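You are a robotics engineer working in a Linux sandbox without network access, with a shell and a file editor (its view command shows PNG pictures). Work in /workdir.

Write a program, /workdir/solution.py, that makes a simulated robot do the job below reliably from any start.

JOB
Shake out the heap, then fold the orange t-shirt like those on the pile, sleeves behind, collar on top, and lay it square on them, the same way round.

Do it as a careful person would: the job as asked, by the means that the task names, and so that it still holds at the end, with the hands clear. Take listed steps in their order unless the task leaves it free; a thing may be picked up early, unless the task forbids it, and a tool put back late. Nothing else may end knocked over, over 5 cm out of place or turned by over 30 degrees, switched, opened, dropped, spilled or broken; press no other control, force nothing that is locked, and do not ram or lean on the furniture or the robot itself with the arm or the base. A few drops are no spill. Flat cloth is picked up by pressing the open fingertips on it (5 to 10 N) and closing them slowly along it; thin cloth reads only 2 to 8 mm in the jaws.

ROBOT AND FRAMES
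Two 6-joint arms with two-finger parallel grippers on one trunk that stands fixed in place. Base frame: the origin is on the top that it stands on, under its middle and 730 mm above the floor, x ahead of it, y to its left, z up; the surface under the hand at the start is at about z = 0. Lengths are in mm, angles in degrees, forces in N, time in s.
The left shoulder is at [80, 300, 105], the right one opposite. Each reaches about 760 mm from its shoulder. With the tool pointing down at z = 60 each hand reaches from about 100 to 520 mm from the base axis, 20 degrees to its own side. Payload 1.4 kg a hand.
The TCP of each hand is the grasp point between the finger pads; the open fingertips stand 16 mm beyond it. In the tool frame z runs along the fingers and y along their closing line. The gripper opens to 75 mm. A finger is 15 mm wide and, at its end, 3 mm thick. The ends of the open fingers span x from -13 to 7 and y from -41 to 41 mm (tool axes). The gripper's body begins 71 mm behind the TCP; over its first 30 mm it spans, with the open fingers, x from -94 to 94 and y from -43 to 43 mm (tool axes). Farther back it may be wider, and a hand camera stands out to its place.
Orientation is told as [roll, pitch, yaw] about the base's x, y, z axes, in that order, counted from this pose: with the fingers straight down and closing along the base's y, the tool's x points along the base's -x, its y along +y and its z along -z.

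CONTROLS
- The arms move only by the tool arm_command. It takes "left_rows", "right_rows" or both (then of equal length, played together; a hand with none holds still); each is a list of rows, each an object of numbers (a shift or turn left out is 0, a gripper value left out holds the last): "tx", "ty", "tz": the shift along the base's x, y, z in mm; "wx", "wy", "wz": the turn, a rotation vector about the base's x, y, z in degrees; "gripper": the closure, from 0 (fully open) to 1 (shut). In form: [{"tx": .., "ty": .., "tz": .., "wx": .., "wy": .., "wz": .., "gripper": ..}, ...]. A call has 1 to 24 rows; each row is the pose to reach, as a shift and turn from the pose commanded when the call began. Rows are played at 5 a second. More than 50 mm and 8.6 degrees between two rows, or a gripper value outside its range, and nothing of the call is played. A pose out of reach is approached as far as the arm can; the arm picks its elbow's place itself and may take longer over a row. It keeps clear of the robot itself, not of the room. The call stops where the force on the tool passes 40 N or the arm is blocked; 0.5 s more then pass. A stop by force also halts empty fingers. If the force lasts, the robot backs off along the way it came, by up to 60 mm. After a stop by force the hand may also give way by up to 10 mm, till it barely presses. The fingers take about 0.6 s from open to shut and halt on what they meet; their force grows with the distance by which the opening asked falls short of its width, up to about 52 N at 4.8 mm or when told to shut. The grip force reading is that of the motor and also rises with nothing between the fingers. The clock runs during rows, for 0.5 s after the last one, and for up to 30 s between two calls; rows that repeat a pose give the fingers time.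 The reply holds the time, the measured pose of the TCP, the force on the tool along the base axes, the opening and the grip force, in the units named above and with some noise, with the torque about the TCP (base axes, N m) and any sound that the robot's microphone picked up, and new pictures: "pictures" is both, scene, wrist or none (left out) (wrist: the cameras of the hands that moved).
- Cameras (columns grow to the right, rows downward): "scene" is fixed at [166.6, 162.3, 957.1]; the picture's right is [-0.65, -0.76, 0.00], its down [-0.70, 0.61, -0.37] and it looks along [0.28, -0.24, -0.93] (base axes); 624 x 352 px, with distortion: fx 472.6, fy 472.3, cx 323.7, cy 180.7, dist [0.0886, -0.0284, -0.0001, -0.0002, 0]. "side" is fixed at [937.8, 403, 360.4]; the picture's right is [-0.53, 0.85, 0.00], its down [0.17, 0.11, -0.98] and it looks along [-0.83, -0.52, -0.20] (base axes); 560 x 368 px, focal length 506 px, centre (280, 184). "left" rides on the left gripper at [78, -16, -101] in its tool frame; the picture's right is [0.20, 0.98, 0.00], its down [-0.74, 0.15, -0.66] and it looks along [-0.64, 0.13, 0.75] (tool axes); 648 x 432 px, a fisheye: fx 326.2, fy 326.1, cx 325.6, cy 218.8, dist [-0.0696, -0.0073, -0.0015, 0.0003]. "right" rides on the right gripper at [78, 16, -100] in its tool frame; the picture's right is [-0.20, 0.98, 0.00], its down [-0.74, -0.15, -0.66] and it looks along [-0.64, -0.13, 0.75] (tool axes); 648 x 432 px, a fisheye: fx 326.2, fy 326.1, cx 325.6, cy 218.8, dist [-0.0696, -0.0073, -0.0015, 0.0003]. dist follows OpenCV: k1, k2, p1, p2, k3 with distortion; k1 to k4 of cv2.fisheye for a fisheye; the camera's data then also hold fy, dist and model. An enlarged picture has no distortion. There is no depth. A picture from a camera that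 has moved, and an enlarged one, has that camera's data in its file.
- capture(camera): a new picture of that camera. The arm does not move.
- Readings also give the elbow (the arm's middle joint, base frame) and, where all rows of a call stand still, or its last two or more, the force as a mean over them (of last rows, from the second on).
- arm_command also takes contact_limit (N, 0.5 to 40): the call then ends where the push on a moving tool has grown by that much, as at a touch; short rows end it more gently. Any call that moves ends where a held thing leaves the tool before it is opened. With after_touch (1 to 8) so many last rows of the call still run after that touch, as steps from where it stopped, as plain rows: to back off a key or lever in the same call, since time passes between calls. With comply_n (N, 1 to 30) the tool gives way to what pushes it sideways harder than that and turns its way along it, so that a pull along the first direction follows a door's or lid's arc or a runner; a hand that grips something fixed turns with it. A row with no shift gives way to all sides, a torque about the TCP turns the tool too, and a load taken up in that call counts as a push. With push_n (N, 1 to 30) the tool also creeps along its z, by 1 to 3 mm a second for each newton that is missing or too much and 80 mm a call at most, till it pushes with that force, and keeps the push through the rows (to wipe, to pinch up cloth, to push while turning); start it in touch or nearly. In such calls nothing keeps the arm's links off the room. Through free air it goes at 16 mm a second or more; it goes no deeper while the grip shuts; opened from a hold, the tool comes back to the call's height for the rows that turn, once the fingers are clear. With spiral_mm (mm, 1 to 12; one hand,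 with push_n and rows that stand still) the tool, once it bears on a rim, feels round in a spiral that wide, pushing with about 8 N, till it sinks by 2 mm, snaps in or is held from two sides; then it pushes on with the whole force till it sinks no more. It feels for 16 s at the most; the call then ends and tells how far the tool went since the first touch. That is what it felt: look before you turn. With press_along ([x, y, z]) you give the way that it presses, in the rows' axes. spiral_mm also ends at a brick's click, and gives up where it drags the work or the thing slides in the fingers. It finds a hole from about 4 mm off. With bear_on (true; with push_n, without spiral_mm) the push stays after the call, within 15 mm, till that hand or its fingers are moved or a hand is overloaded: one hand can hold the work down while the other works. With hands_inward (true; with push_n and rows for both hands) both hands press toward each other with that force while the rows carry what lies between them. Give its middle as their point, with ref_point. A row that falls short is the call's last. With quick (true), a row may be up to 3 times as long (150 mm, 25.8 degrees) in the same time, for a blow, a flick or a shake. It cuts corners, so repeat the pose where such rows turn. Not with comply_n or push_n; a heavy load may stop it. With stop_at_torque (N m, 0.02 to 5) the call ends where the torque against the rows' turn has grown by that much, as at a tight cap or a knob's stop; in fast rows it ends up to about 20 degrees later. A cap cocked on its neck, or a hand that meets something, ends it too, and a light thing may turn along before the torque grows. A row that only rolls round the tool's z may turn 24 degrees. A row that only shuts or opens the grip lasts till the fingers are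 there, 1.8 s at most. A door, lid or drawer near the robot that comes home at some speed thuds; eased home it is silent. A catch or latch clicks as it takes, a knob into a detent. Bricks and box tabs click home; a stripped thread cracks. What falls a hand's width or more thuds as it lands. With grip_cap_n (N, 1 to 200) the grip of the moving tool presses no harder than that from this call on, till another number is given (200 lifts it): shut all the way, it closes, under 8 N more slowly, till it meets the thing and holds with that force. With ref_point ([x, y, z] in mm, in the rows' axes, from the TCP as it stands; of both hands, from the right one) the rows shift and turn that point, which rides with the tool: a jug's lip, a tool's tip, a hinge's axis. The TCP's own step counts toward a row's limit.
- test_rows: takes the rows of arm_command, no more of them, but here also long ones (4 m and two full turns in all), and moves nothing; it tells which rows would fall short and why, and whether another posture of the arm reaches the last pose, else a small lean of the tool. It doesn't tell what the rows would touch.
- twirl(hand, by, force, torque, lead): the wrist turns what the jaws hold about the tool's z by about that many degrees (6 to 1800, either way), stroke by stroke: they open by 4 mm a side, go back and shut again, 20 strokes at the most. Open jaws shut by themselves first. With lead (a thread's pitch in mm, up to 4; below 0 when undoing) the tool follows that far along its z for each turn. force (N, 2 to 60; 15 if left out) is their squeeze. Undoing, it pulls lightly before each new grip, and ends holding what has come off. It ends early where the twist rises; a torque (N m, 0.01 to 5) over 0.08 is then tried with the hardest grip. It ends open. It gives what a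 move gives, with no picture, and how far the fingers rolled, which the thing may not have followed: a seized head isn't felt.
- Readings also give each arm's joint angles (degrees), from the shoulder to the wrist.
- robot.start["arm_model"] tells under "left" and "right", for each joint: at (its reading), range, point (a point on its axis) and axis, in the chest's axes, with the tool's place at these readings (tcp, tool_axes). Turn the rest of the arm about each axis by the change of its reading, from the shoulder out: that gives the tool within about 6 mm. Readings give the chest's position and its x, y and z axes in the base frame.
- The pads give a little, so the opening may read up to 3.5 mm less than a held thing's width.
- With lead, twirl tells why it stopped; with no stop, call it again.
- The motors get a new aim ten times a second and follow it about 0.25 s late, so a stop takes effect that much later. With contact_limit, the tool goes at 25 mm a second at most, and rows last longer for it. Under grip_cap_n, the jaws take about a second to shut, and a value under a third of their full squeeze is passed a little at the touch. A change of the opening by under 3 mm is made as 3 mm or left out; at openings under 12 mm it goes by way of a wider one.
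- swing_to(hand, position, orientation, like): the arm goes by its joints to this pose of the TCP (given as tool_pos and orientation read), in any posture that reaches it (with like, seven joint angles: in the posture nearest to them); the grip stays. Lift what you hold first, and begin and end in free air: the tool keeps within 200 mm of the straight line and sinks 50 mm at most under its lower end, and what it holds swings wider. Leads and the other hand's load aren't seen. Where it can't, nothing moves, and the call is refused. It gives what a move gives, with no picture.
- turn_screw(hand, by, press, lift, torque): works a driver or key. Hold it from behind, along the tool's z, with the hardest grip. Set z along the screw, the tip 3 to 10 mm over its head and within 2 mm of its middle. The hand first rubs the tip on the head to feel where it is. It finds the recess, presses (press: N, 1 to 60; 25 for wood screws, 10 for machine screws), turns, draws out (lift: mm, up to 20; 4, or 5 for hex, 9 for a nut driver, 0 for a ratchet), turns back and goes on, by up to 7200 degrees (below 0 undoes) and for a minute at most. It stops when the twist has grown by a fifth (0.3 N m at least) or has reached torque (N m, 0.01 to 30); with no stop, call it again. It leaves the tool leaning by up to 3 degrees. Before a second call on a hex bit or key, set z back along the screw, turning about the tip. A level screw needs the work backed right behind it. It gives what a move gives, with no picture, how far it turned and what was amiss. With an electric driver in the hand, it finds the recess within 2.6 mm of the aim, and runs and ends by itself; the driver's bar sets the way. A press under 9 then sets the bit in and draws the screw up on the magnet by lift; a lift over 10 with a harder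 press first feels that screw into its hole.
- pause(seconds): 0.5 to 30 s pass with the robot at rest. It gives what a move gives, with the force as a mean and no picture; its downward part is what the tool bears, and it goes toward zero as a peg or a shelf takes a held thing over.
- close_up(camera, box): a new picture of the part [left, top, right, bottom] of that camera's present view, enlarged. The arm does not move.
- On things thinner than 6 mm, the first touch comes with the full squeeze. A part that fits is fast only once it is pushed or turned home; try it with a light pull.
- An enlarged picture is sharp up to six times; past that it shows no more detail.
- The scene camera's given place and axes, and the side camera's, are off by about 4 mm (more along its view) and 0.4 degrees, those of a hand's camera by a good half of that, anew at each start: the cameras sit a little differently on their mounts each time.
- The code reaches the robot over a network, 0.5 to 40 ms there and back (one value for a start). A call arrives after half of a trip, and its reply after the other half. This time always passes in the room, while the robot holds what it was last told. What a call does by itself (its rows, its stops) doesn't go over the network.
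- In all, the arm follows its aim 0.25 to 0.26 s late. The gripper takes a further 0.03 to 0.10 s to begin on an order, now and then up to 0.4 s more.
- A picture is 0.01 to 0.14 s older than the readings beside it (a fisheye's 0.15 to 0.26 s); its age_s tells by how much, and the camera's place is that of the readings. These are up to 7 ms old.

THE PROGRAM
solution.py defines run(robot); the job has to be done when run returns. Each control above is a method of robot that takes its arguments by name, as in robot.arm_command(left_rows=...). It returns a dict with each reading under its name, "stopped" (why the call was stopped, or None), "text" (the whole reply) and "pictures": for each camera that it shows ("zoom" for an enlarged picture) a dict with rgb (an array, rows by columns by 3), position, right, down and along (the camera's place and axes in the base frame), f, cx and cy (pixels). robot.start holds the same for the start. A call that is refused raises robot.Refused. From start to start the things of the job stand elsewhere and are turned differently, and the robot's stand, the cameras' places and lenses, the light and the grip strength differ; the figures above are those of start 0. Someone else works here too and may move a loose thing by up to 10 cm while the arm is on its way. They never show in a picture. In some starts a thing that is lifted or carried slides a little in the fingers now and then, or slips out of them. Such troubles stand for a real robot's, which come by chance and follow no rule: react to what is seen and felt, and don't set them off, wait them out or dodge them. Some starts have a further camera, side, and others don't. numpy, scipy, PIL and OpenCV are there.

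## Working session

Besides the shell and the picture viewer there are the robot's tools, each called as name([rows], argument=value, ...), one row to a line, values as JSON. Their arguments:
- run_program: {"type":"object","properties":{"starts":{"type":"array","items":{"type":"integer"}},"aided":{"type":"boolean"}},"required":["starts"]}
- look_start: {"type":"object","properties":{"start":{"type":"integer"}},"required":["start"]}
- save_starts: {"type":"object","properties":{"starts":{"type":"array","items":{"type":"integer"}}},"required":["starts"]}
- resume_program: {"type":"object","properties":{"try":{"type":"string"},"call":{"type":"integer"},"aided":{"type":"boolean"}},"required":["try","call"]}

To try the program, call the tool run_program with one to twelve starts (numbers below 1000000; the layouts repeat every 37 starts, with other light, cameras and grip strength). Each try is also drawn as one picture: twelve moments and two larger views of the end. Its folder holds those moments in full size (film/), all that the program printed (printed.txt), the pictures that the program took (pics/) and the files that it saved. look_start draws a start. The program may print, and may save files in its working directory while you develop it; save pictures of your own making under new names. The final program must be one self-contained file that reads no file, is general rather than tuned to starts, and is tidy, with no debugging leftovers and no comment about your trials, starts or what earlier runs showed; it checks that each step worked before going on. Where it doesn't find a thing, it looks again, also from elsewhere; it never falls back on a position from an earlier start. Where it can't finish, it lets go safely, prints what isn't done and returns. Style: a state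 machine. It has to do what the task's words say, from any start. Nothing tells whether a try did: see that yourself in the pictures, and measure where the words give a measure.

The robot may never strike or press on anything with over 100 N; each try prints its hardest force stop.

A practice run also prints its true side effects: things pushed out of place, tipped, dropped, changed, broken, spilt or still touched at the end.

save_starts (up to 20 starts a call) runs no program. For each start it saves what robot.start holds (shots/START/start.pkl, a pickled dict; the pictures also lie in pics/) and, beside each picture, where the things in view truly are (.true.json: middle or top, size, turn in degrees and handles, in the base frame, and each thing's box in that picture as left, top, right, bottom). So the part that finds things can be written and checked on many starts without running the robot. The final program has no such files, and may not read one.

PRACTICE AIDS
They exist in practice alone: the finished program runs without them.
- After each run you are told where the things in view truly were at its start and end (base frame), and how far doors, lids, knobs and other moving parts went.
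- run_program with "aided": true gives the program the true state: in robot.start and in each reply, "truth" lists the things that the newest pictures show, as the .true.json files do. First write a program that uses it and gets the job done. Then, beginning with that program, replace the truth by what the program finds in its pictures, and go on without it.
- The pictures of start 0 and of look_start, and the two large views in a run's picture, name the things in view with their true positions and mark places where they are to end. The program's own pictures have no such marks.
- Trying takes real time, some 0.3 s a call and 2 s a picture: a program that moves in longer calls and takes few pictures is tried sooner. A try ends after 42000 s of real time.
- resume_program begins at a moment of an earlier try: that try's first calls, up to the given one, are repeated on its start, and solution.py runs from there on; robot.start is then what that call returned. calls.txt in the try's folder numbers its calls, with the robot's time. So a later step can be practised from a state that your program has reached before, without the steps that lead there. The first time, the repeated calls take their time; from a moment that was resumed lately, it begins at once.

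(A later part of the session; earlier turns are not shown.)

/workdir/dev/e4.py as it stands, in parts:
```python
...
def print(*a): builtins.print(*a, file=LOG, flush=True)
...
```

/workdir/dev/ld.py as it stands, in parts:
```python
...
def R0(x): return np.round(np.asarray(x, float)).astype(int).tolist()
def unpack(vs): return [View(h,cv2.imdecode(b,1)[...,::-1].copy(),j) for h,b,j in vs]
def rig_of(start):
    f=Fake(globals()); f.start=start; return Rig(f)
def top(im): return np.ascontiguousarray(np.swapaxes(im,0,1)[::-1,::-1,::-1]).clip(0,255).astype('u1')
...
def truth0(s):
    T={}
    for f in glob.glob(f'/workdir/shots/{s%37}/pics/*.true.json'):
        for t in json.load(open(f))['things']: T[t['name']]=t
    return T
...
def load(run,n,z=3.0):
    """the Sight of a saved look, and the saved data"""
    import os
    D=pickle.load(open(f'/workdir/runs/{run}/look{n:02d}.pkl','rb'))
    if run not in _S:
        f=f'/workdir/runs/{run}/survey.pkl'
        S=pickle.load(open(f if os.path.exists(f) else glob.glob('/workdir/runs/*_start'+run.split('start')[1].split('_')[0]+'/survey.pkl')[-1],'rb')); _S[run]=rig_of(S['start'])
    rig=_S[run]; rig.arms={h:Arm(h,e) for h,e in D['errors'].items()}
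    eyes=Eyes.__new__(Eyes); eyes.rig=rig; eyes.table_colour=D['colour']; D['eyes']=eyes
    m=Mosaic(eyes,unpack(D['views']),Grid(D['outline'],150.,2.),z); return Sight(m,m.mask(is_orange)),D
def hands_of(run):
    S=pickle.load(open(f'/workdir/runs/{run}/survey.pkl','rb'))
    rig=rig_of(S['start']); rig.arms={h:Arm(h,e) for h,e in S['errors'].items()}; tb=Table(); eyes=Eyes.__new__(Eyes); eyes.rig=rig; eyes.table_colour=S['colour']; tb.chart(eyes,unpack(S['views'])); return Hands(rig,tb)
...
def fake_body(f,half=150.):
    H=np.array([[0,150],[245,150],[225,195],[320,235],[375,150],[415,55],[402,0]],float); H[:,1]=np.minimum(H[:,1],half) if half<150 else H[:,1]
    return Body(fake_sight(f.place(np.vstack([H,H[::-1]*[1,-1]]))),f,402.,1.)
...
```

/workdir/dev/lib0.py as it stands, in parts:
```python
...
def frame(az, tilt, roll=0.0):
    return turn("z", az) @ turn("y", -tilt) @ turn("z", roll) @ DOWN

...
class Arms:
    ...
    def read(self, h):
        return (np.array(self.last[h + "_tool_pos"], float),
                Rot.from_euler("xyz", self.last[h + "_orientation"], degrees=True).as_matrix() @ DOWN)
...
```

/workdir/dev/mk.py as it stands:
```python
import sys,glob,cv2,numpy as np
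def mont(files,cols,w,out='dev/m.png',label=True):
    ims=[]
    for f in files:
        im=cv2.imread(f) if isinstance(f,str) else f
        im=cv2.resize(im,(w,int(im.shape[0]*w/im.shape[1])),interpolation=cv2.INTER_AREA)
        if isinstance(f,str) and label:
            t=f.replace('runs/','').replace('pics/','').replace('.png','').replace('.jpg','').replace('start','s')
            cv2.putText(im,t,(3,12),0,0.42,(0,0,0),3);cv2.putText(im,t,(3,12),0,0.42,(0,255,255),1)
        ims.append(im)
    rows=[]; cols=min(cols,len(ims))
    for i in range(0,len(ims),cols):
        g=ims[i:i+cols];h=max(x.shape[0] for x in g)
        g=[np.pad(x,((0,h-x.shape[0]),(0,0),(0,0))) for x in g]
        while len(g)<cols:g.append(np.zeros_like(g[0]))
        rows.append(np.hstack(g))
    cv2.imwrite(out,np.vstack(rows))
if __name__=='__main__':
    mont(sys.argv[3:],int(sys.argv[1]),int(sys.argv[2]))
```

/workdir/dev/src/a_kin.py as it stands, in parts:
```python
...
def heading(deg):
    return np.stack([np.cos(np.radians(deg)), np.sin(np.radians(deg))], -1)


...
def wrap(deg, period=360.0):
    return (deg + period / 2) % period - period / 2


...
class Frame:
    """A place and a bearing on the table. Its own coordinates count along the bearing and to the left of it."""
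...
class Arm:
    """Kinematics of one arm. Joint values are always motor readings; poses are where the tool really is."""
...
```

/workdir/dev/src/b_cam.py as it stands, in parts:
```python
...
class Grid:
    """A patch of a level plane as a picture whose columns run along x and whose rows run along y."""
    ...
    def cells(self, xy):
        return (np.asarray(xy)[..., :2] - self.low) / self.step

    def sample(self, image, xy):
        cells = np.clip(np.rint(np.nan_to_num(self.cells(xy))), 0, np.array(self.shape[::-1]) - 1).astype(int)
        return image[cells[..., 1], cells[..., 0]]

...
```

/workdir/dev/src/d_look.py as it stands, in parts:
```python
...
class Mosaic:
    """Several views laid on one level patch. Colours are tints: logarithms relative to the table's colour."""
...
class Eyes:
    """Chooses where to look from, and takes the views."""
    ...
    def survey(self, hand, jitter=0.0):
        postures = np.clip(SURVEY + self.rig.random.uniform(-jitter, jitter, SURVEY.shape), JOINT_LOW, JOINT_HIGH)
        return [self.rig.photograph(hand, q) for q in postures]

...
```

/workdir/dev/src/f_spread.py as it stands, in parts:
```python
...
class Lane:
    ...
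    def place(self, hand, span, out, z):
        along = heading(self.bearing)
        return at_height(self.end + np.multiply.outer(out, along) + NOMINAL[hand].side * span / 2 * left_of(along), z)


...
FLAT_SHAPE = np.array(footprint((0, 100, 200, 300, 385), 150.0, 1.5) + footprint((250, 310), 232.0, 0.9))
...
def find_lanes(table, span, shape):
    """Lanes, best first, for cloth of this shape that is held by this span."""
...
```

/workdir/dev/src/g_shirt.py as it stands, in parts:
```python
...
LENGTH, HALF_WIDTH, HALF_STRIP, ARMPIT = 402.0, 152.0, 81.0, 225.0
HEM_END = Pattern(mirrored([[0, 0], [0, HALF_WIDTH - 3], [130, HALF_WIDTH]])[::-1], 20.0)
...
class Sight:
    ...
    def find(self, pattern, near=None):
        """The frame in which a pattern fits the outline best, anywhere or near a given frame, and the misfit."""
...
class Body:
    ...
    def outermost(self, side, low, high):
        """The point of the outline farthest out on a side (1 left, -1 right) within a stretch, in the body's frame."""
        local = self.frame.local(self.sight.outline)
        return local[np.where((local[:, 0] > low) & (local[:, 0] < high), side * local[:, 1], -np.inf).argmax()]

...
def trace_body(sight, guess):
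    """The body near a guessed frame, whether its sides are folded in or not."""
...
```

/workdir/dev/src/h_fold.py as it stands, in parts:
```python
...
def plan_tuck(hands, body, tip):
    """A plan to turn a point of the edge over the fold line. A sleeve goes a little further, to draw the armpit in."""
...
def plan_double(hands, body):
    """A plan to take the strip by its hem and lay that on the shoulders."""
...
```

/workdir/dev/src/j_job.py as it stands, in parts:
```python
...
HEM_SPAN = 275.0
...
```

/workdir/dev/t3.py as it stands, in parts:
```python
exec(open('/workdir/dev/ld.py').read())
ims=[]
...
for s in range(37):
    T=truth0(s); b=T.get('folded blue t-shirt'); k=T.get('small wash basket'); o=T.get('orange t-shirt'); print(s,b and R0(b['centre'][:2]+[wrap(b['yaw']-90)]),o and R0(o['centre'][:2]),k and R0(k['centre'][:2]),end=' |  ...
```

View /workdir/dev/m.png

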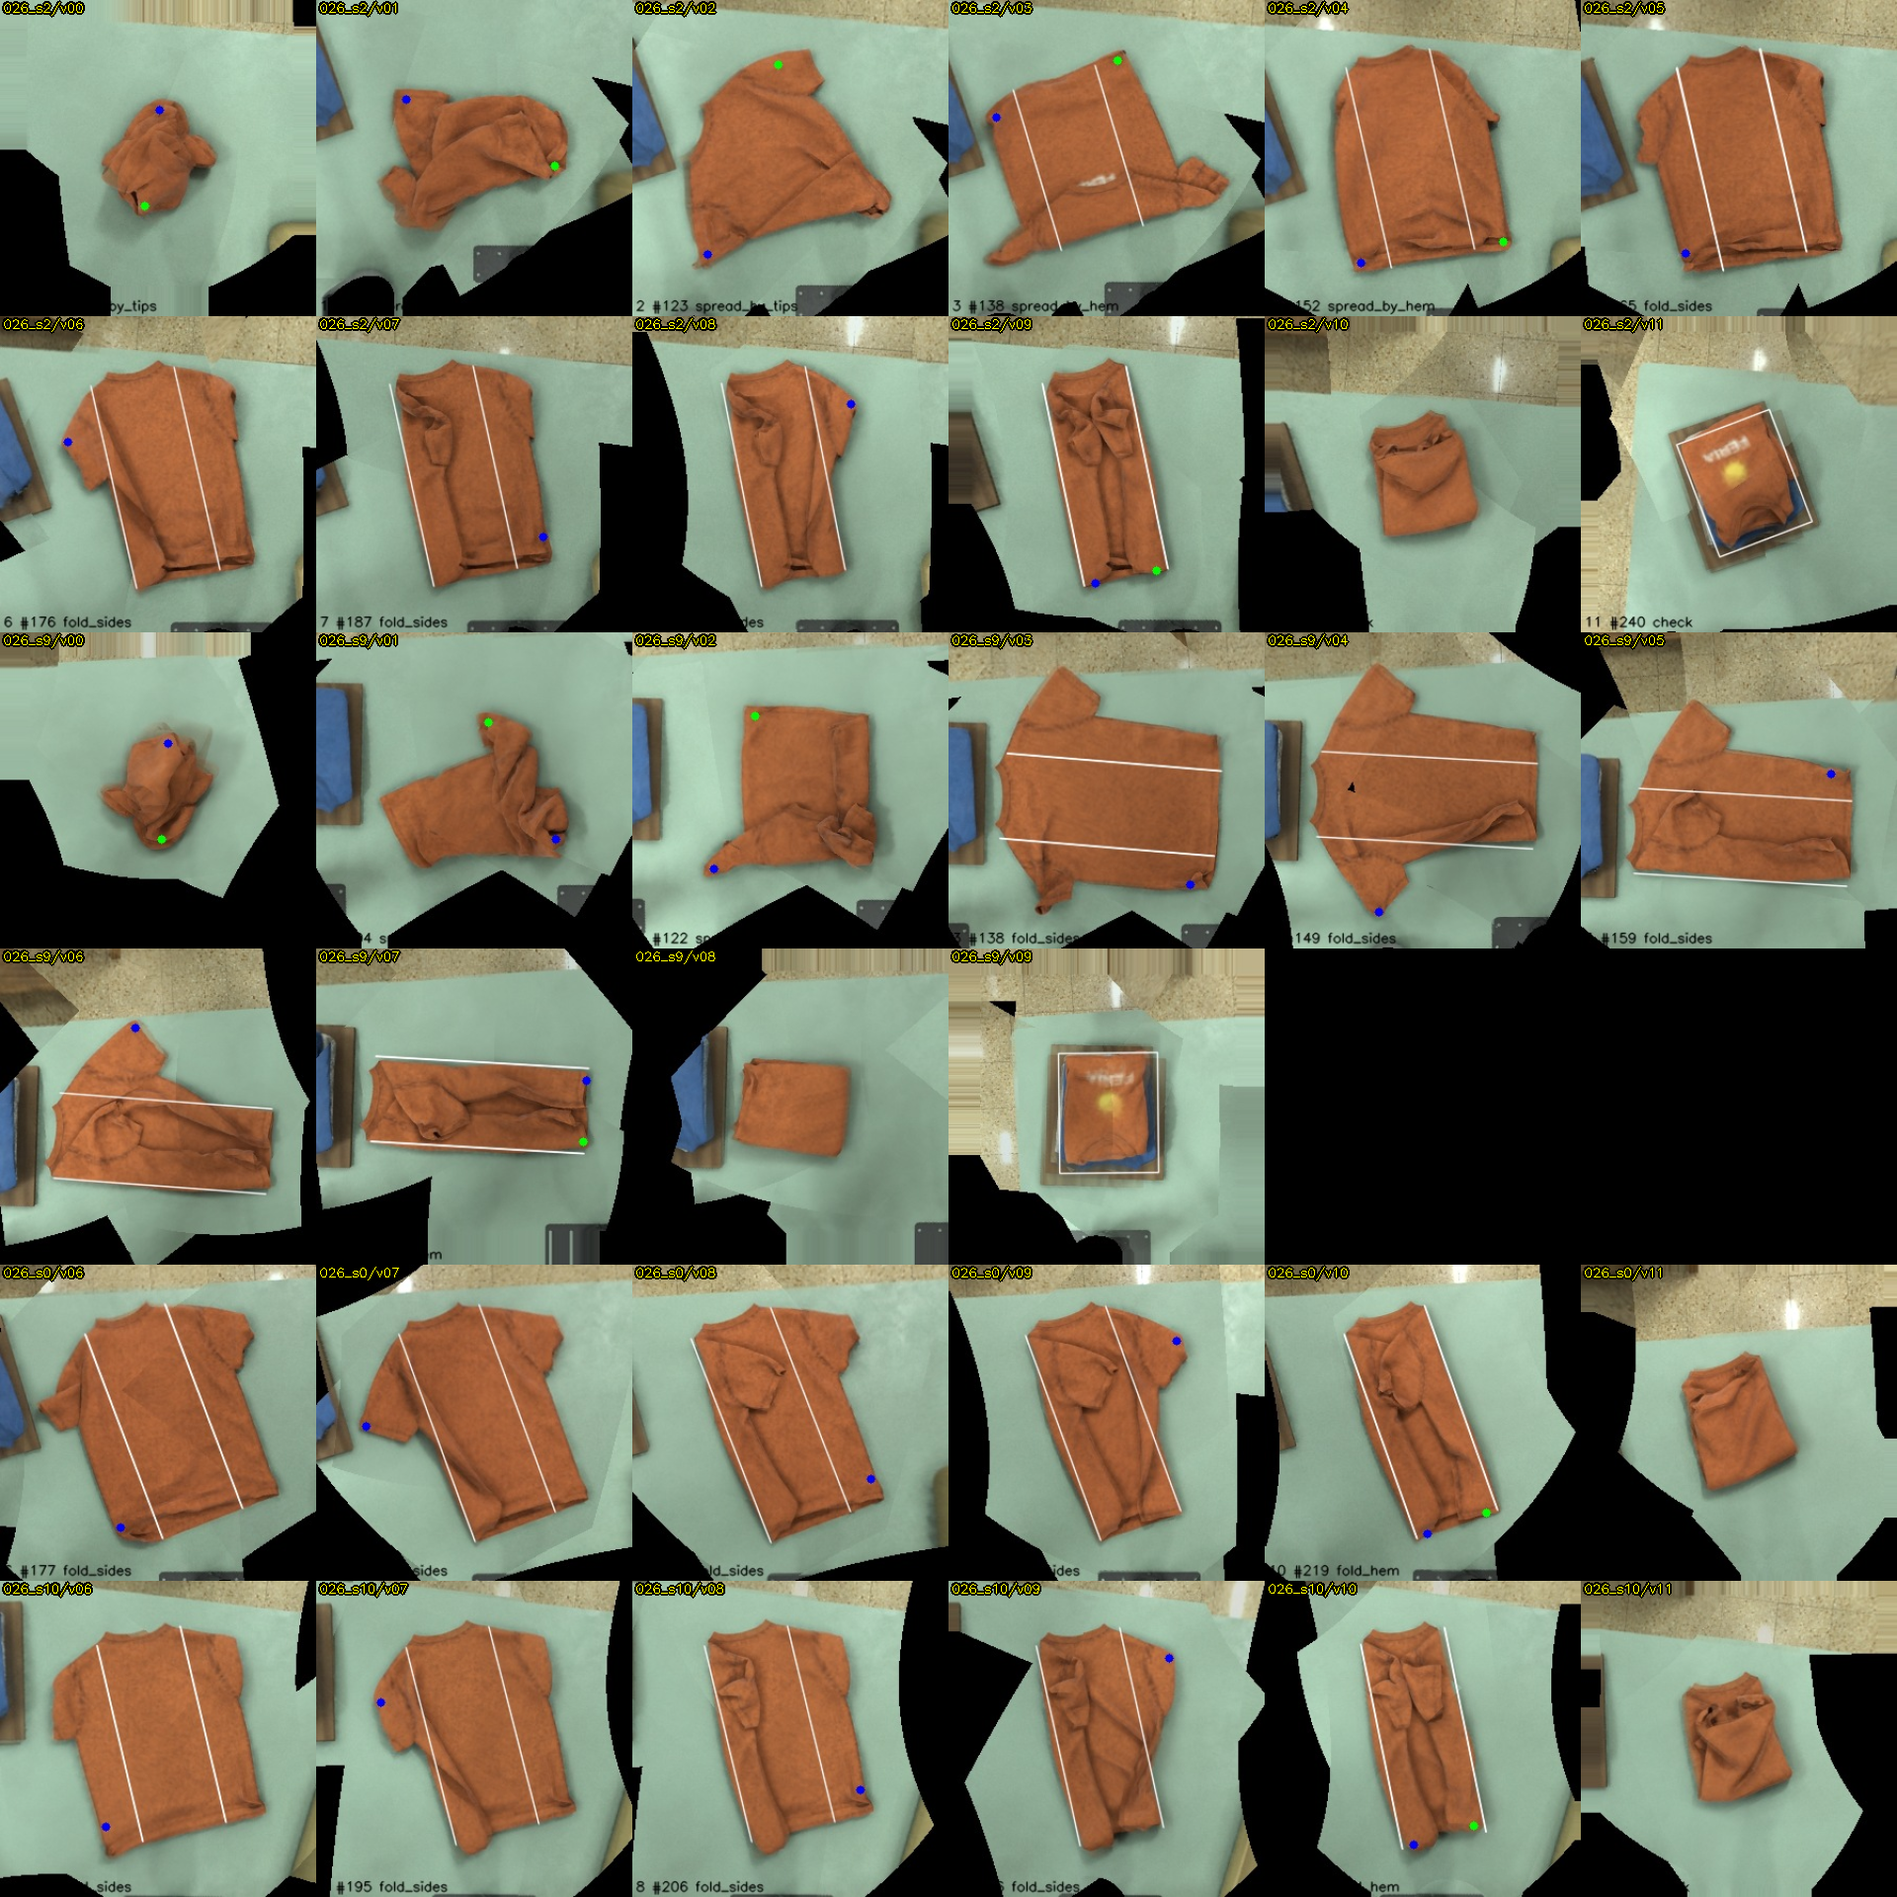

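View /workdir/runs/026_start2/film.png

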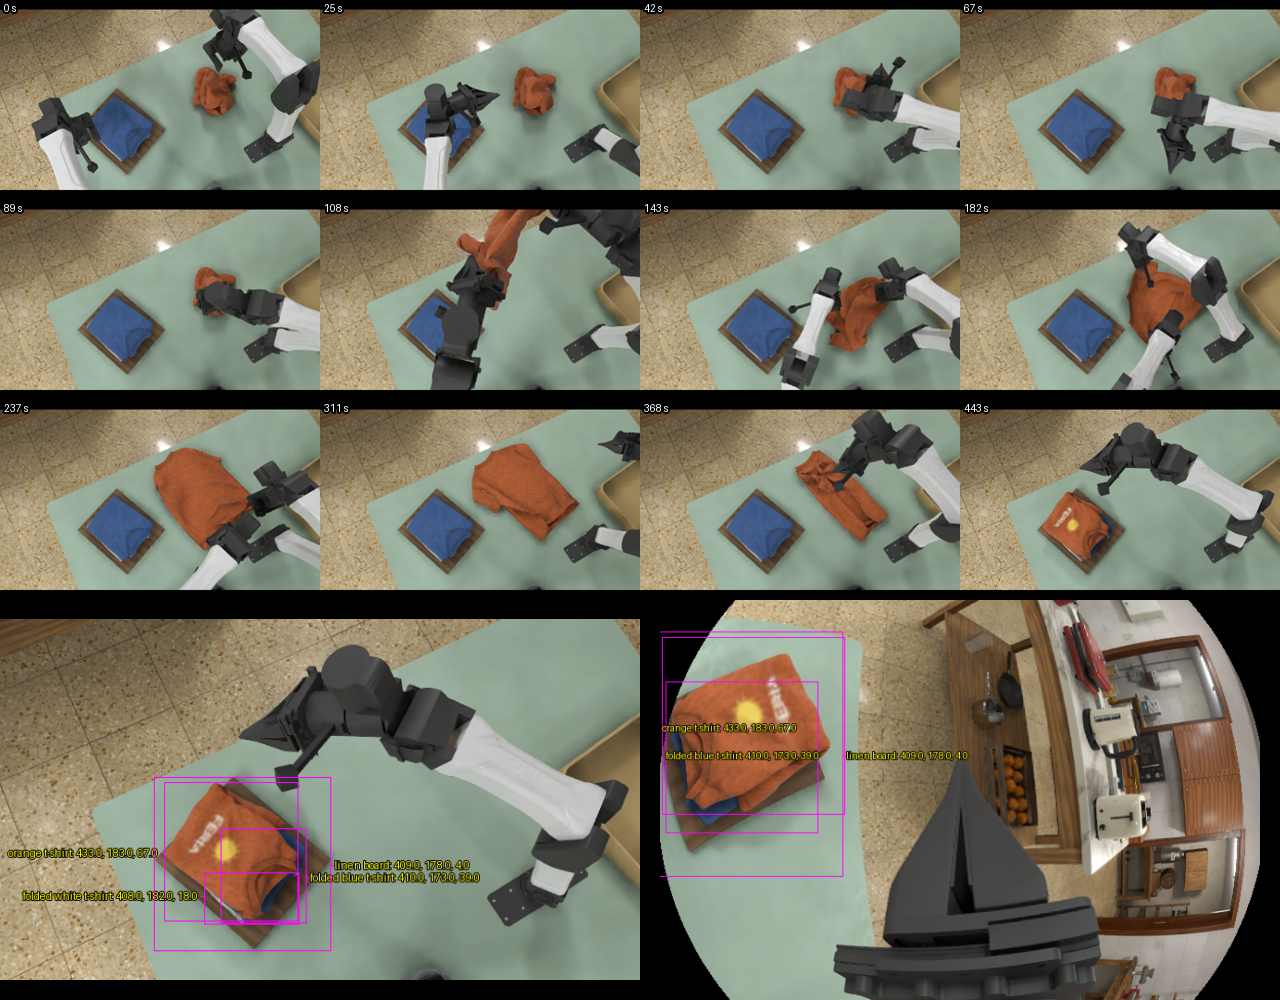

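```bash
cd /workdir; ls runs/026_start2/film runs/026_start0/film; ls runs/026_start2/pics | tail -8;  ls runs/026_start9/pics | tail -8; python3 dev/mk.py 4 480 $(ls runs/026_start2/pics/*.png | tail -4) $(ls runs/026_start9/pics/*.png | tail -4) $(ls runs/026_start0/film/* | tail -2) $(ls runs/026_start10/film/* | tail -2)
```

```text
runs/026_start0/film:
00_0s.png
01_25s.png
02_43s.png
03_68s.png
04_95s.png
05_125s.png
06_156s.png
07_198s.png
08_249s.png
09_313s.png
10_392s.png
11_485s.png

runs/026_start2/film:
00_0s.png
01_25s.png
02_42s.png
03_67s.png
04_89s.png
05_108s.png
06_143s.png
07_182s.png
08_237s.png
09_311s.png
10_368s.png
11_443s.png
273_left.json
273_left.png
275_left.json
275_left.png
277_left.json
277_left.png
279_right.json
279_right.png
249_left.json
249_left.png
251_left.json
251_left.png
254_left.json
254_left.png
256_left.json
256_left.png
```

View /workdir/dev/m.png

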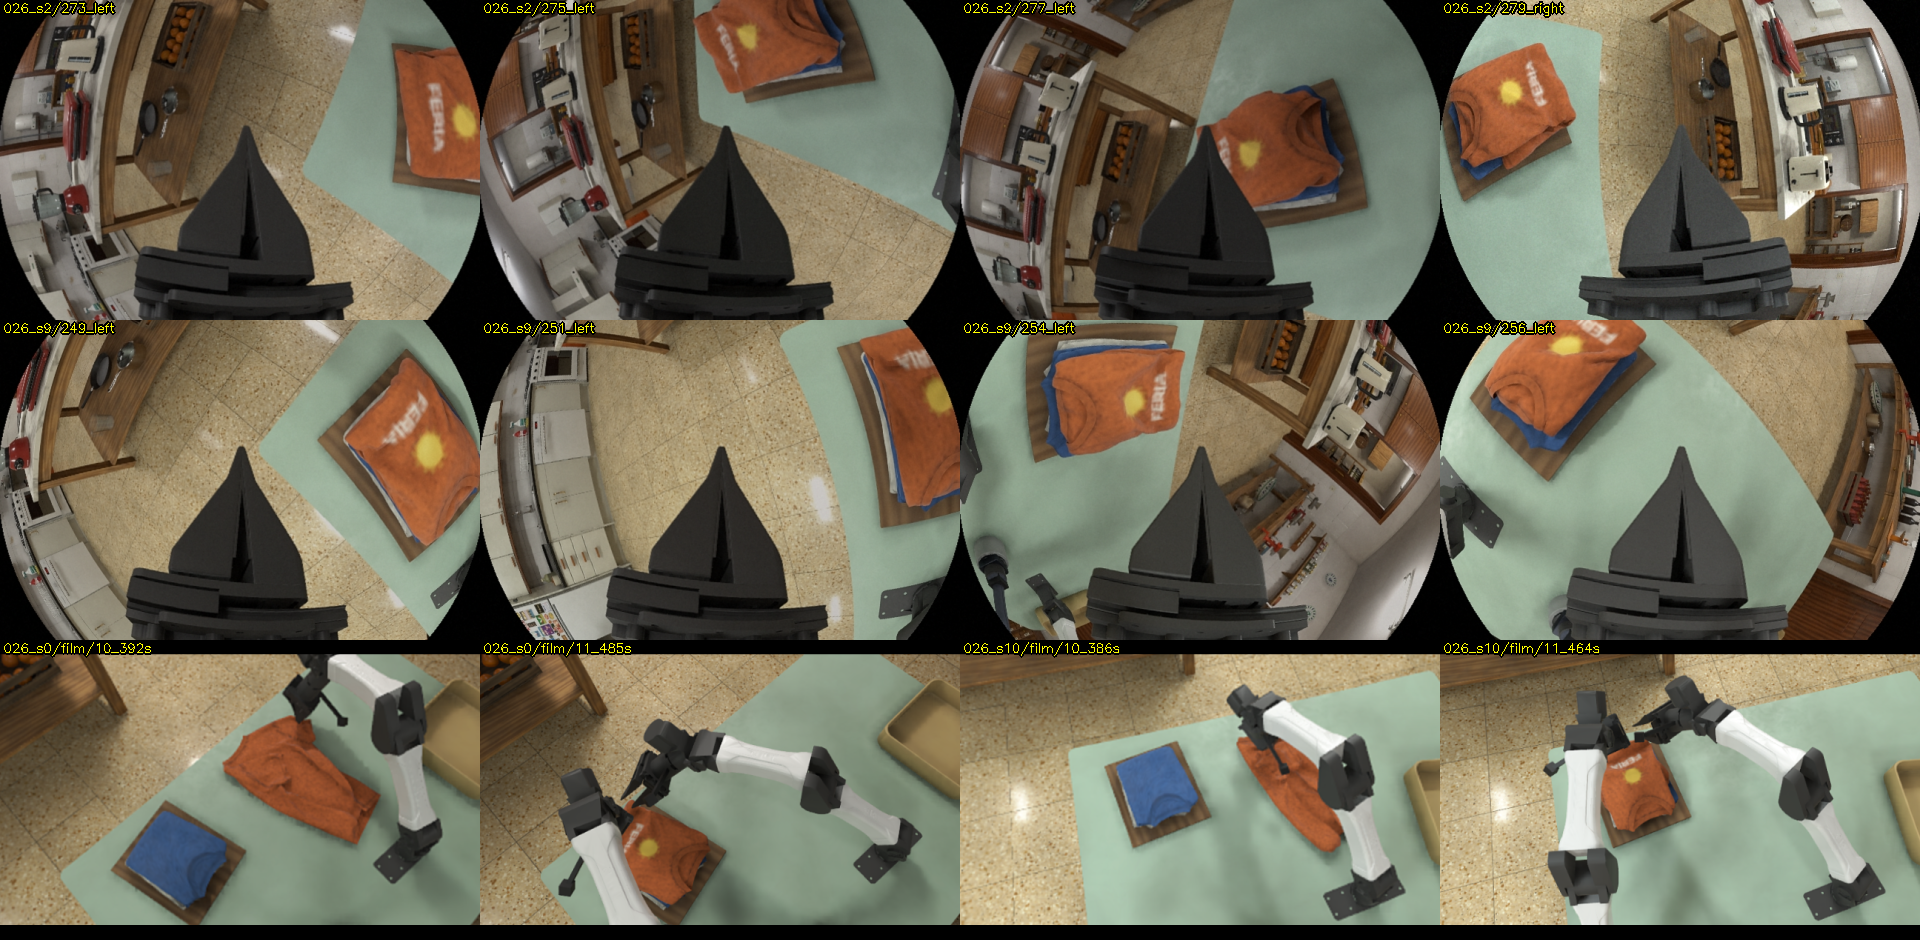

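```bash
cd /workdir; R=runs/026_start; python3 dev/mk.py 6 330 ${R}0/v06.jpg ${R}2/v04.jpg ${R}2/v05.jpg ${R}7/v05.jpg ${R}7/v06.jpg ${R}7/v07.jpg ${R}8/v07.jpg ${R}8/v08.jpg ${R}8/v09.jpg ${R}10/v05.jpg ${R}10/v06.jpg ${R}12/v07.jpg ${R}12/v08.jpg ${R}16/v05.jpg ${R}16/v06.jpg ${R}16/v08.jpg ${R}18/v04.jpg ${R}18/v05.jpg ${R}18/v08.jpg ${R}22/v04.jpg ${R}22/v05.jpg ${R}22/v07.jpg ${R}22/v08.jpg ${R}28/v02.jpg ${R}28/v03.jpg ${R}35/v04.jpg ${R}35/v07.jpg ${R}35/v08.jpg
```

```text
(no output)
```

View /workdir/dev/m.png

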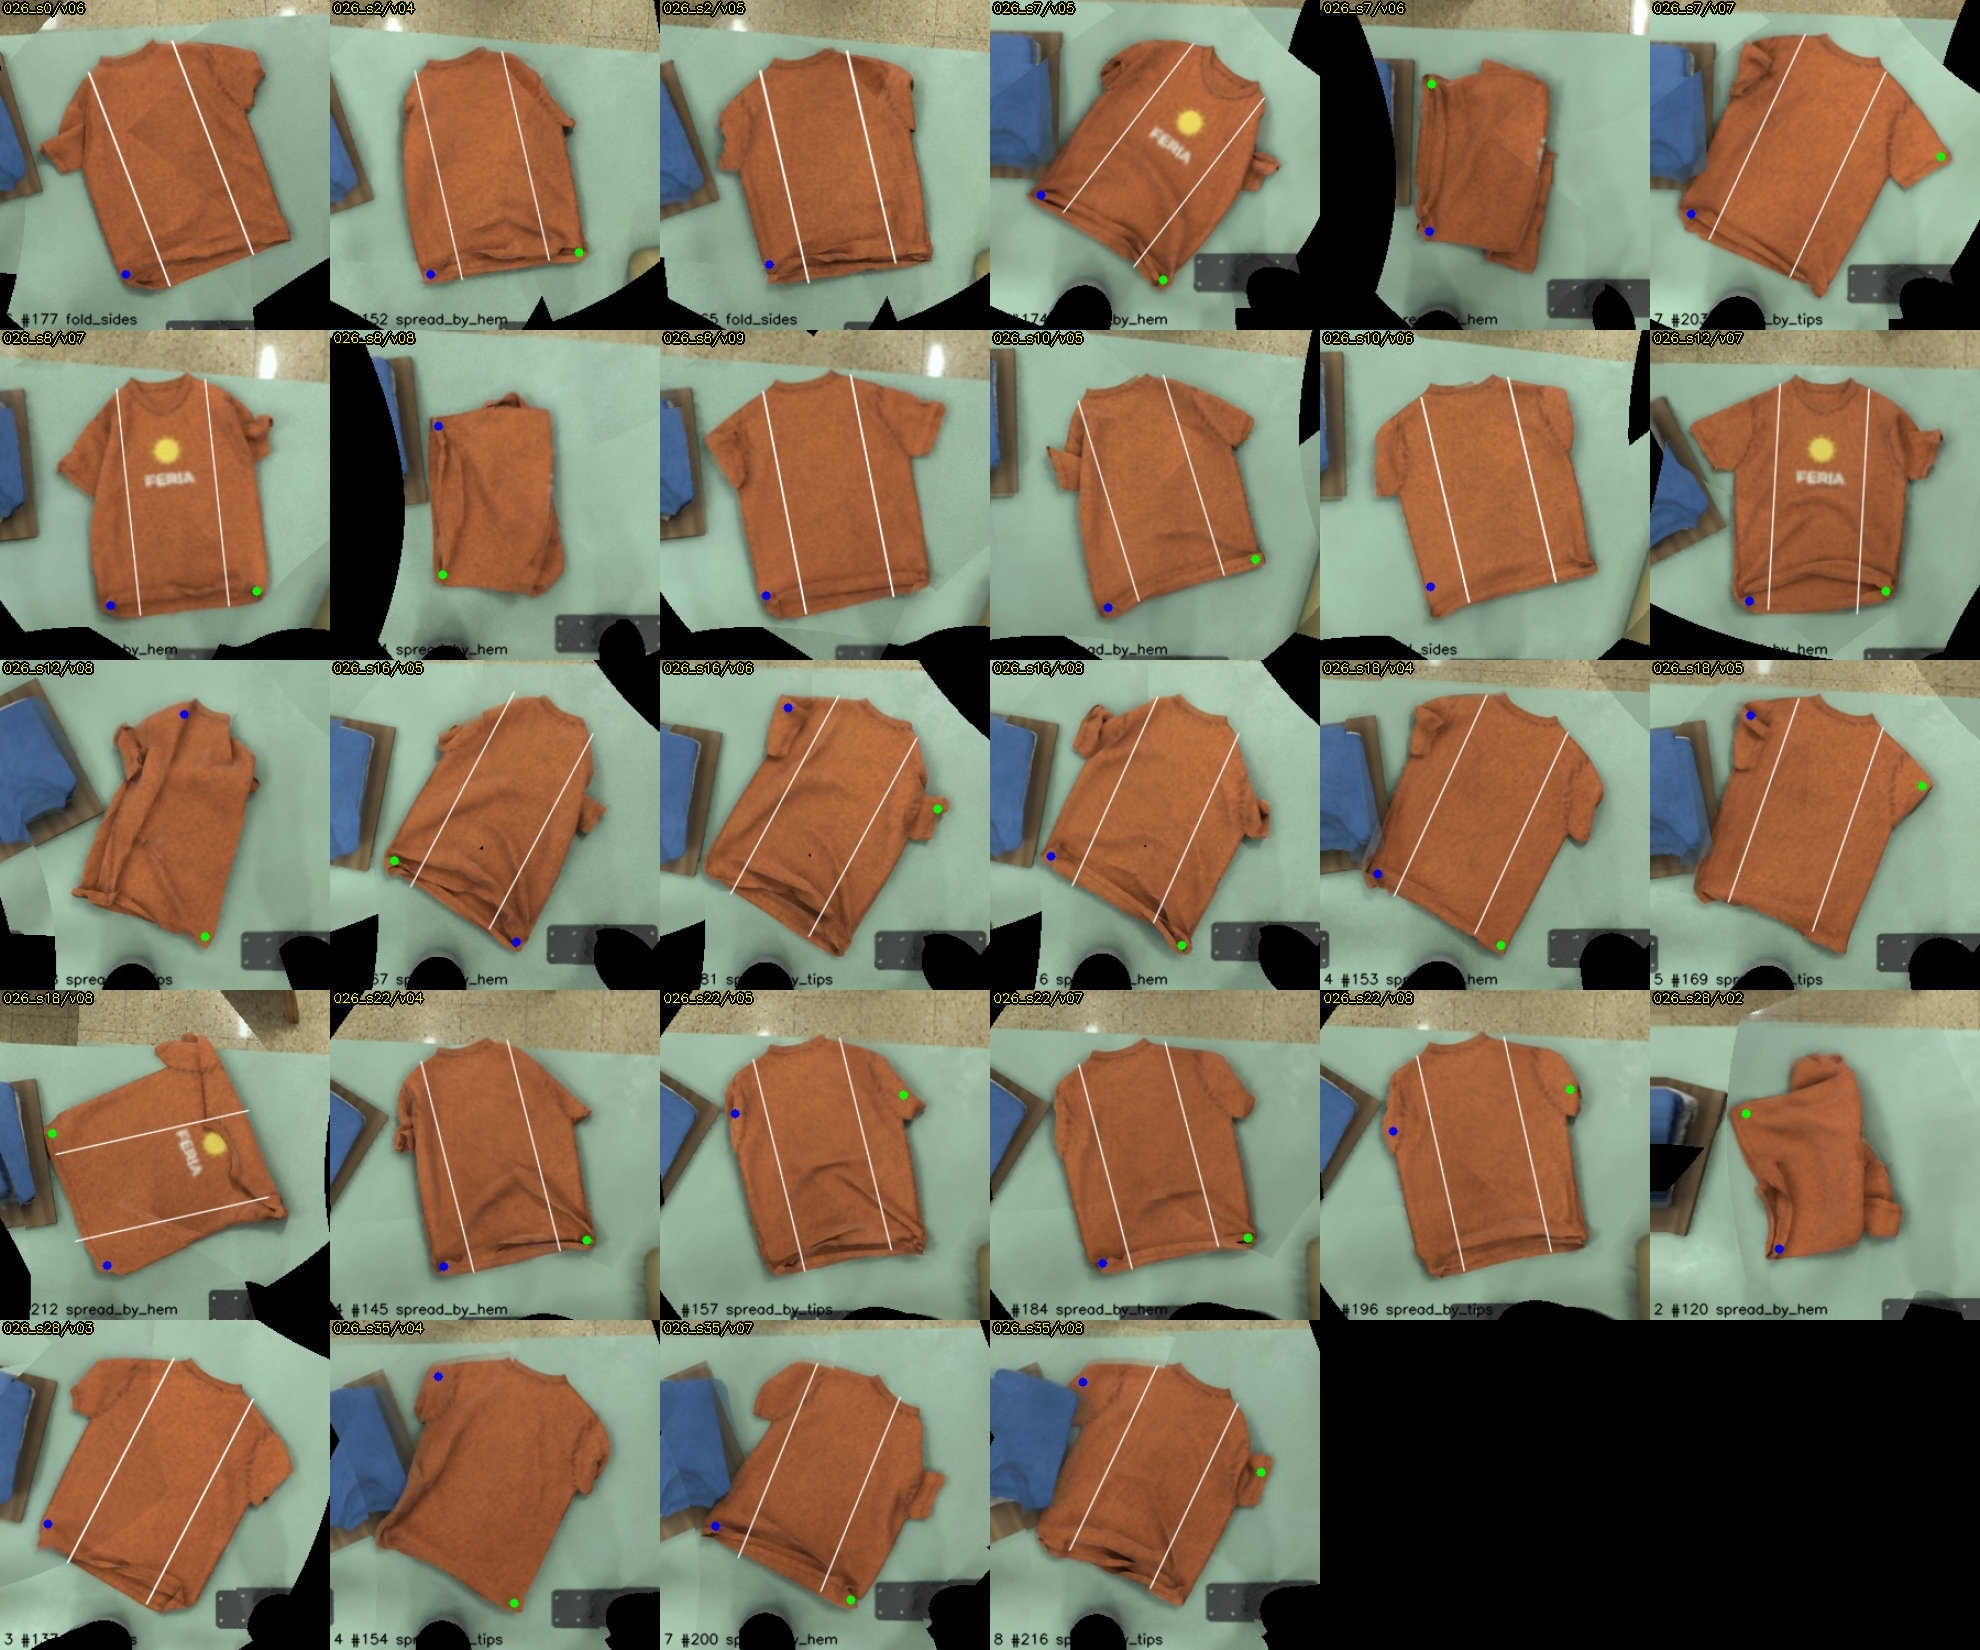

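```bash
cd /workdir; cat > dev/t7.py <<'E'
exec(open('/workdir/dev/ld.py').read())
for s in (0,2,7,8,9,10,12,16,18,22,28,35):
    o=[];p0=None
    for f in sorted(glob.glob(f'runs/026_start{s}/look*.pkl')):
        D=pickle.load(open(f,'rb')); t=D['truth']['folded blue t-shirt']; p=np.r_[t['centre'][:2],t['yaw']]
        if p0 is None: p0=p; o.append(R0(p))
        elif np.abs(p-p0).max()>1.5: o.append((f[-6:-4],R0(p-p0))); p0=p
    print(s,*o)
for s,n in ((7,7),(16,5),(16,6),(16,8),(18,4),(18,5),(22,5),(35,4),(35,7),(10,5)):
    run=f'026_start{s}'; sight,D=load(run,n); H=hands_of(run)
    hem,m=sight.find(HEM_END); b=trace_body(sight,hem)
    trunk = b.frame.place(Grid([[20.0, -125.0], [b.length - 50.0, 125.0]], 0.0, 10.0).points)
    cuffs=[b.outermost(k,ARMPIT,np.inf) for k in (1,-1)]
    print(s,n,R0(b.frame.origin),round(b.frame.bearing),'hem %.1f len %.0f k %.1f'%(m,b.length,b.collar_misfit),'depth %.0f room %.0f'%(sight.grid.sample(sight.depth,trunk).min(),H.table.grid.sample(H.table.room,trunk).min()),'dbl',bool(plan_double(H,b)),R0(cuffs),[bool(plan_tuck(H,b,c)) for c in cuffs])
E
python3 dev/t7.py; cat dev/t3.py; cat dev/fake.py | head -80
```

```text
0 [431, 169, 108]
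2 [410, 173, 110]
7 [372, 154, 90] ('05', [-4, 1, 0])
8 [421, 155, 98]
9 [343, 277, 90]
10 [520, 101, 93]
12 [388, 208, 118]
16 [345, 210, 80]
18 [334, 204, 99] ('08', [1, 2, 1])
22 [405, 89, 59]
28 [370, 227, 77]
35 [326, 158, 114] ('04', [0, 5, -6]) ('07', [6, -7, -10]) ('08', [11, -20, -25])
7 7 [107, -22] -25 hem 3.9 len 412 k 1.7 depth 14 room 3 dbl True [[339, 173], [317, -255]] [True, True]
16 5 [127, -23] -28 hem 3.5 len 402 k 6.6 depth -15 room 40 dbl True [[262, 162], [291, -165]] [True, True]
16 6 [123, -8] -29 hem 2.3 len 412 k 4.1 depth 3 room 28 dbl True [[359, 171], [325, -191]] [True, True]
16 8 [127, -20] -24 hem 5.5 len 378 k 3.0 depth -9 room 35 dbl True [[235, 183], [232, -204]] [True, True]
18 4 [121, 7] -25 hem 5.4 len 403 k 2.1 depth 11 room -14 dbl True [[328, 188], [239, -197]] [True, True]
18 5 [126, -6] -19 hem 5.6 len 392 k 1.3 depth 12 room -9 dbl True [[342, 172], [319, -201]] [True, True]
22 5 [185, -305] 14 hem 3.2 len 397 k 3.8 depth 11 room 27 dbl True [[249, 155], [242, -202]] [True, True]
35 4 [118, -12] -23 hem 12.3 len 397 k 1.1 depth -24 room -37 dbl True [[329, 180], [303, -184]] [True, True]
35 7 [107, -25] -22 hem 5.8 len 382 k 5.2 depth -11 room -28 dbl True [[286, 158], [270, -215]] [True, True]
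10 5 [218, -313] 17 hem 4.6 len 381 k 2.5 depth -9 room 87 dbl True [[304, 160], [256, -214]] [True, True]
exec(open('/workdir/dev/ld.py').read())
ims=[]
for s in (4,25,6):
    S=pickle.load(open(f'runs/010_start{s}/survey.pkl','rb')); rig=rig_of(S['start']); rig.arms={h:Arm(h,e) for h,e in S['errors'].items()}
    eyes=Eyes.__new__(Eyes); eyes.rig=rig; eyes.table_colour=S['colour']; g=Grid([[-700,-950],[800,750]],0,3.); m=Mosaic(eyes,unpack(S['views']),g,0.)
    im=(np.exp(m.tint)*[140,168,146]*m.seen[...,None]).clip(0,255).astype('u1')
    for x in range(-600,800,200):
        for y in range(-800,800,200): cv2.circle(im,tuple(R0(g.cells([x,y]))),2,(255,255,255) if x or y else (255,0,0),-1)
    ims.append(top(im))
mont(ims,3,620)
for s in range(37):
    T=truth0(s); b=T.get('folded blue t-shirt'); k=T.get('small wash basket'); o=T.get('orange t-shirt'); print(s,b and R0(b['centre'][:2]+[wrap(b['yaw']-90)]),o and R0(o['centre'][:2]),k and R0(k['centre'][:2]),end=' | ' if s%2==0 else '\n')
"""kinematic stand-in for the robot (no cloth), to catch errors before a real run"""
import pickle, numpy as np
from scipy.spatial.transform import Rotation
class Fake:
    class Refused(Exception): pass
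    def __init__(s, S, start=0):
        s.S=S; s.start=pickle.load(open(f'/workdir/shots/{start}/start.pkl','rb')); s.r=dict(s.start); s.cmd={h:S['read_pose'](s.start,h) for h in S['HANDS']}
        import json,glob
        s.start['truth']=json.load(open(glob.glob(f'/workdir/shots/{start}/pics/*scene.true.json')[0]))['things']
        for f in glob.glob(f'/workdir/runs/010_start{start}/survey.pkl'): s.start['truth']=list(pickle.load(open(f,'rb'))['truth'].values())
    def arm_command(s, quick=False, pictures=None, **kw):
        S=s.S; r=dict(s.r); r['stopped']=None; r['text']=''
        for h in S['HANDS']:
            rows=kw.get(h+'_rows')
            if not rows: continue
            p0,a0=s.cmd[h]; pl,al=p0,a0
            for w in rows:
                p=p0+[w['tx'],w['ty'],w['tz']]; a=Rotation.from_rotvec([w['wx'],w['wy'],w['wz']],degrees=True).as_matrix()@a0
                assert np.linalg.norm(p-pl)<150 and np.degrees(Rotation.from_matrix(a@al.T).magnitude())<25.8 and 0<=w['gripper']<=1
                q=S['NOMINAL'][h].joints(p,a); assert not np.isnan(q).any(),(h,p); pl,al=p,a
            s.cmd[h]=p,a; r[h+'_tool_pos']=p.tolist(); r[h+'_orientation']=Rotation.from_matrix(a@S['FINGERS_DOWN']).as_euler('xyz',degrees=True).tolist()
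            r[h+'_joint angles']=np.insert(q,2,0).tolist(); r[h+'_width']=max(5,75*(1-w['gripper'])); n=len(rows)
        r['time_s']=s.r['time_s']+0.5+0.2*n; s.r=r; return r
    def capture(s,camera): return s.r
    def test_rows(s,**kw): return {'text':''}
import cv2
class Painter(Fake):
    """renders a flat picture of the table for the hand cameras"""
    def __init__(s,S,start,polys):
        super().__init__(S,start); s.g=S['Grid']([[-700,-1000],[1000,1000]],0,2.); s.polys=polys; s.cams={h:S['Camera'](s.start,h) for h in S['HANDS']}
        s.rays={h:c.rays(np.moveaxis(np.indices((432,648))[::-1],0,-1).astype(float)) for h,c in s.cams.items()}
    def capture(s,camera):
        S=s.S; im=np.zeros(s.g.shape+(3,),'u1'); im[:]=(180,160,120)
        for p,c in s.polys+[([[24,y-100],[96,y-100],[96,y+100],[24,y+100]],(50,50,55)) for y in(300,-300)]: im[s.g.fill(np.array(p,float))]=c
        o,a=s.cams[camera].place(S['Arm'](camera,getattr(s,'errors',{}).get(camera,np.zeros(15))),S['read_joints'](s.r,camera)); w=s.rays[camera]@a.T; P=o+w*(o[2]/np.maximum(-w[...,2:],1e-3))
        rgb=cv2.remap(im,s.g.cells(P).astype('f4'),None,1)
        b=[t for t in s.start['truth'] if 'blue' in t['name']][0]; F=S['Frame'](np.array(b['centre'][:2]),b['yaw']-90)
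        rgb[s.g.sample(s.g.fill(F.place(S['FOLDED'].points[:60])),o+w*((o[2]-39)/np.maximum(-w[...,2:],1e-3)))]=(60,90,140)
        return dict(s.r,pictures={camera:dict(rgb=rgb)})
```

```bash
cd /workdir; ls runs/*/survey.pkl | sed 's/runs\///;s/\/survey.pkl//' | tr '\n' ' '; cat > dev/t8.py <<'E'
exec(open('/workdir/dev/ld.py').read())
for s in range(37):
    T=truth0(s); b=T.get('folded blue t-shirt'); k=T.get('small wash basket'); o=T.get('orange t-shirt'); print(s,b and R0(b['centre'][:2]+[wrap(b['yaw']-90)]),o and R0(o['centre'][:2]),k and R0(k['centre'][:2]),end=' | ' if s%2==0 else '\n')
print({k:(v['size']) for k,v in truth0(0).items()})
E
python3 dev/t8.py
```

```text
008_start12 008_start20 008_start25 008_start3 008_start31 008_start33 008_start4 008_start6 009_start20 009_start25 009_start3 009_start33 009_start4 009_start6 010_start0 010_start1 010_start12 010_start2 010_start20 010_start25 010_start3 010_start31 010_start33 010_start4 010_start6 010_start8 019_start0 019_start1 019_start12 019_start14 019_start2 019_start20 019_start3 019_start31 019_start33 019_start5 019_start7 019_start8 026_start0 026_start10 026_start12 026_start16 026_start18 026_start2 026_start22 026_start28 026_start35 026_start7 026_start8 026_start9 0 [431, 169, 18] [396, -240] [172, -657] | 1 [438, 166, 8] [347, -263] None
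2 [410, 173, 20] [344, -222] [99, -576] | 3 [471, 174, -25] [431, -262] [138, -620]
4 None [255, 156] [625, -77] | 5 [483, 217, 10] [389, -195] [118, -566]
6 [125, -533, 172] [189, -123] [439, 245] | 7 [372, 154, 0] [300, -231] None
8 [421, 155, 8] [335, -212] None | 9 [343, 277, 0] [333, -190] [63, -572]
10 [520, 101, 3] [420, -312] None | 11 [400, 144, -2] [298, -248] None
12 [388, 208, 28] [347, -195] [109, -578] | 13 [473, 203, -24] [435, -253] [151, -614]
14 [412, 163, 20] [361, -230] [176, -648] | 15 [393, 203, 2] [311, -211] None
16 [345, 210, -10] [306, -208] None | 17 [200, -555, 179] [201, -147] [420, 282]
18 [334, 204, 9] [285, -219] None | 19 [460, 240, -4] [412, -164] [143, -575]
20 [402, 173, 6] [339, -226] [88, -587] | 21 [442, 193, 7] [412, -255] [178, -675]
22 [405, 89, -31] [323, -270] None | 23 [387, 140, 9] [329, -284] None
24 [461, 231, 12] [389, -177] [70, -555] | 25 None [205, 390] [635, 477]
26 [388, 196, 6] [310, -177] [114, -587] | 27 [391, 245, -15] [367, -192] [107, -565]
28 [370, 227, -13] [335, -182] [77, -582] | 29 [454, 267, -7] [394, -160] [113, -562]
30 None [202, 360] [621, 464] | 31 [430, 248, 1] [390, -182] [139, -550]
32 None [226, 146] [344, -269] | 33 [515, 145, -13] [443, -292] None
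34 [476, 175, -14] [376, -196] [134, -557] | 35 [326, 158, 24] [310, -265] None
36 [456, 201, 2] [403, -211] [164, -628] | Traceback (most recent call last):
  File "/workdir/dev/t8.py", line 4, in <module>
    print({k:(v['size']) for k,v in truth0(0).items()})
              ~^^^^^^^^
KeyError: 'size'
```

```bash
cd /workdir; cat > dev/t9.py <<'E'
exec(open('/workdir/dev/ld.py').read())
ims=[]
for run in sys.argv[1:]:
    S=pickle.load(open(f'runs/{run}/survey.pkl','rb')); rig=rig_of(S['start']); rig.arms={h:Arm(h,e) for h,e in S['errors'].items()}
    eyes=Eyes.__new__(Eyes); eyes.rig=rig; eyes.table_colour=S['colour']; g=Grid([[-350,-900],[750,600]],0,3.); m=Mosaic(eyes,unpack(S['views']),g,0.)
    im=(np.exp(m.tint)*[140,168,146]*m.seen[...,None]).clip(0,255).astype('u1')
    for x in range(-600,800,200):
        for y in range(-800,800,200): cv2.circle(im,tuple(R0(g.cells([x,y]))),2,(255,255,255) if x or y else (255,0,0),-1)
    H=hands_of(run); l=next(find_lanes(H.table,HEM_SPAN,FLAT_SHAPE)); b=fake_body(Frame(l.end-20*heading(l.bearing),l.bearing))
    cv2.polylines(im,[g.cells(b.sight.outline).astype('i4')],True,(255,0,0),1)
    im=top(im); cv2.putText(im,run,(3,360),0,0.5,(255,255,255),1,16); ims.append(im)
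mont(ims,4,500)
E
python3 dev/t9.py 026_start{7,16,18,22,28,35,9,12,10} 010_start{4,25,6}
```

```text
(no output)
```

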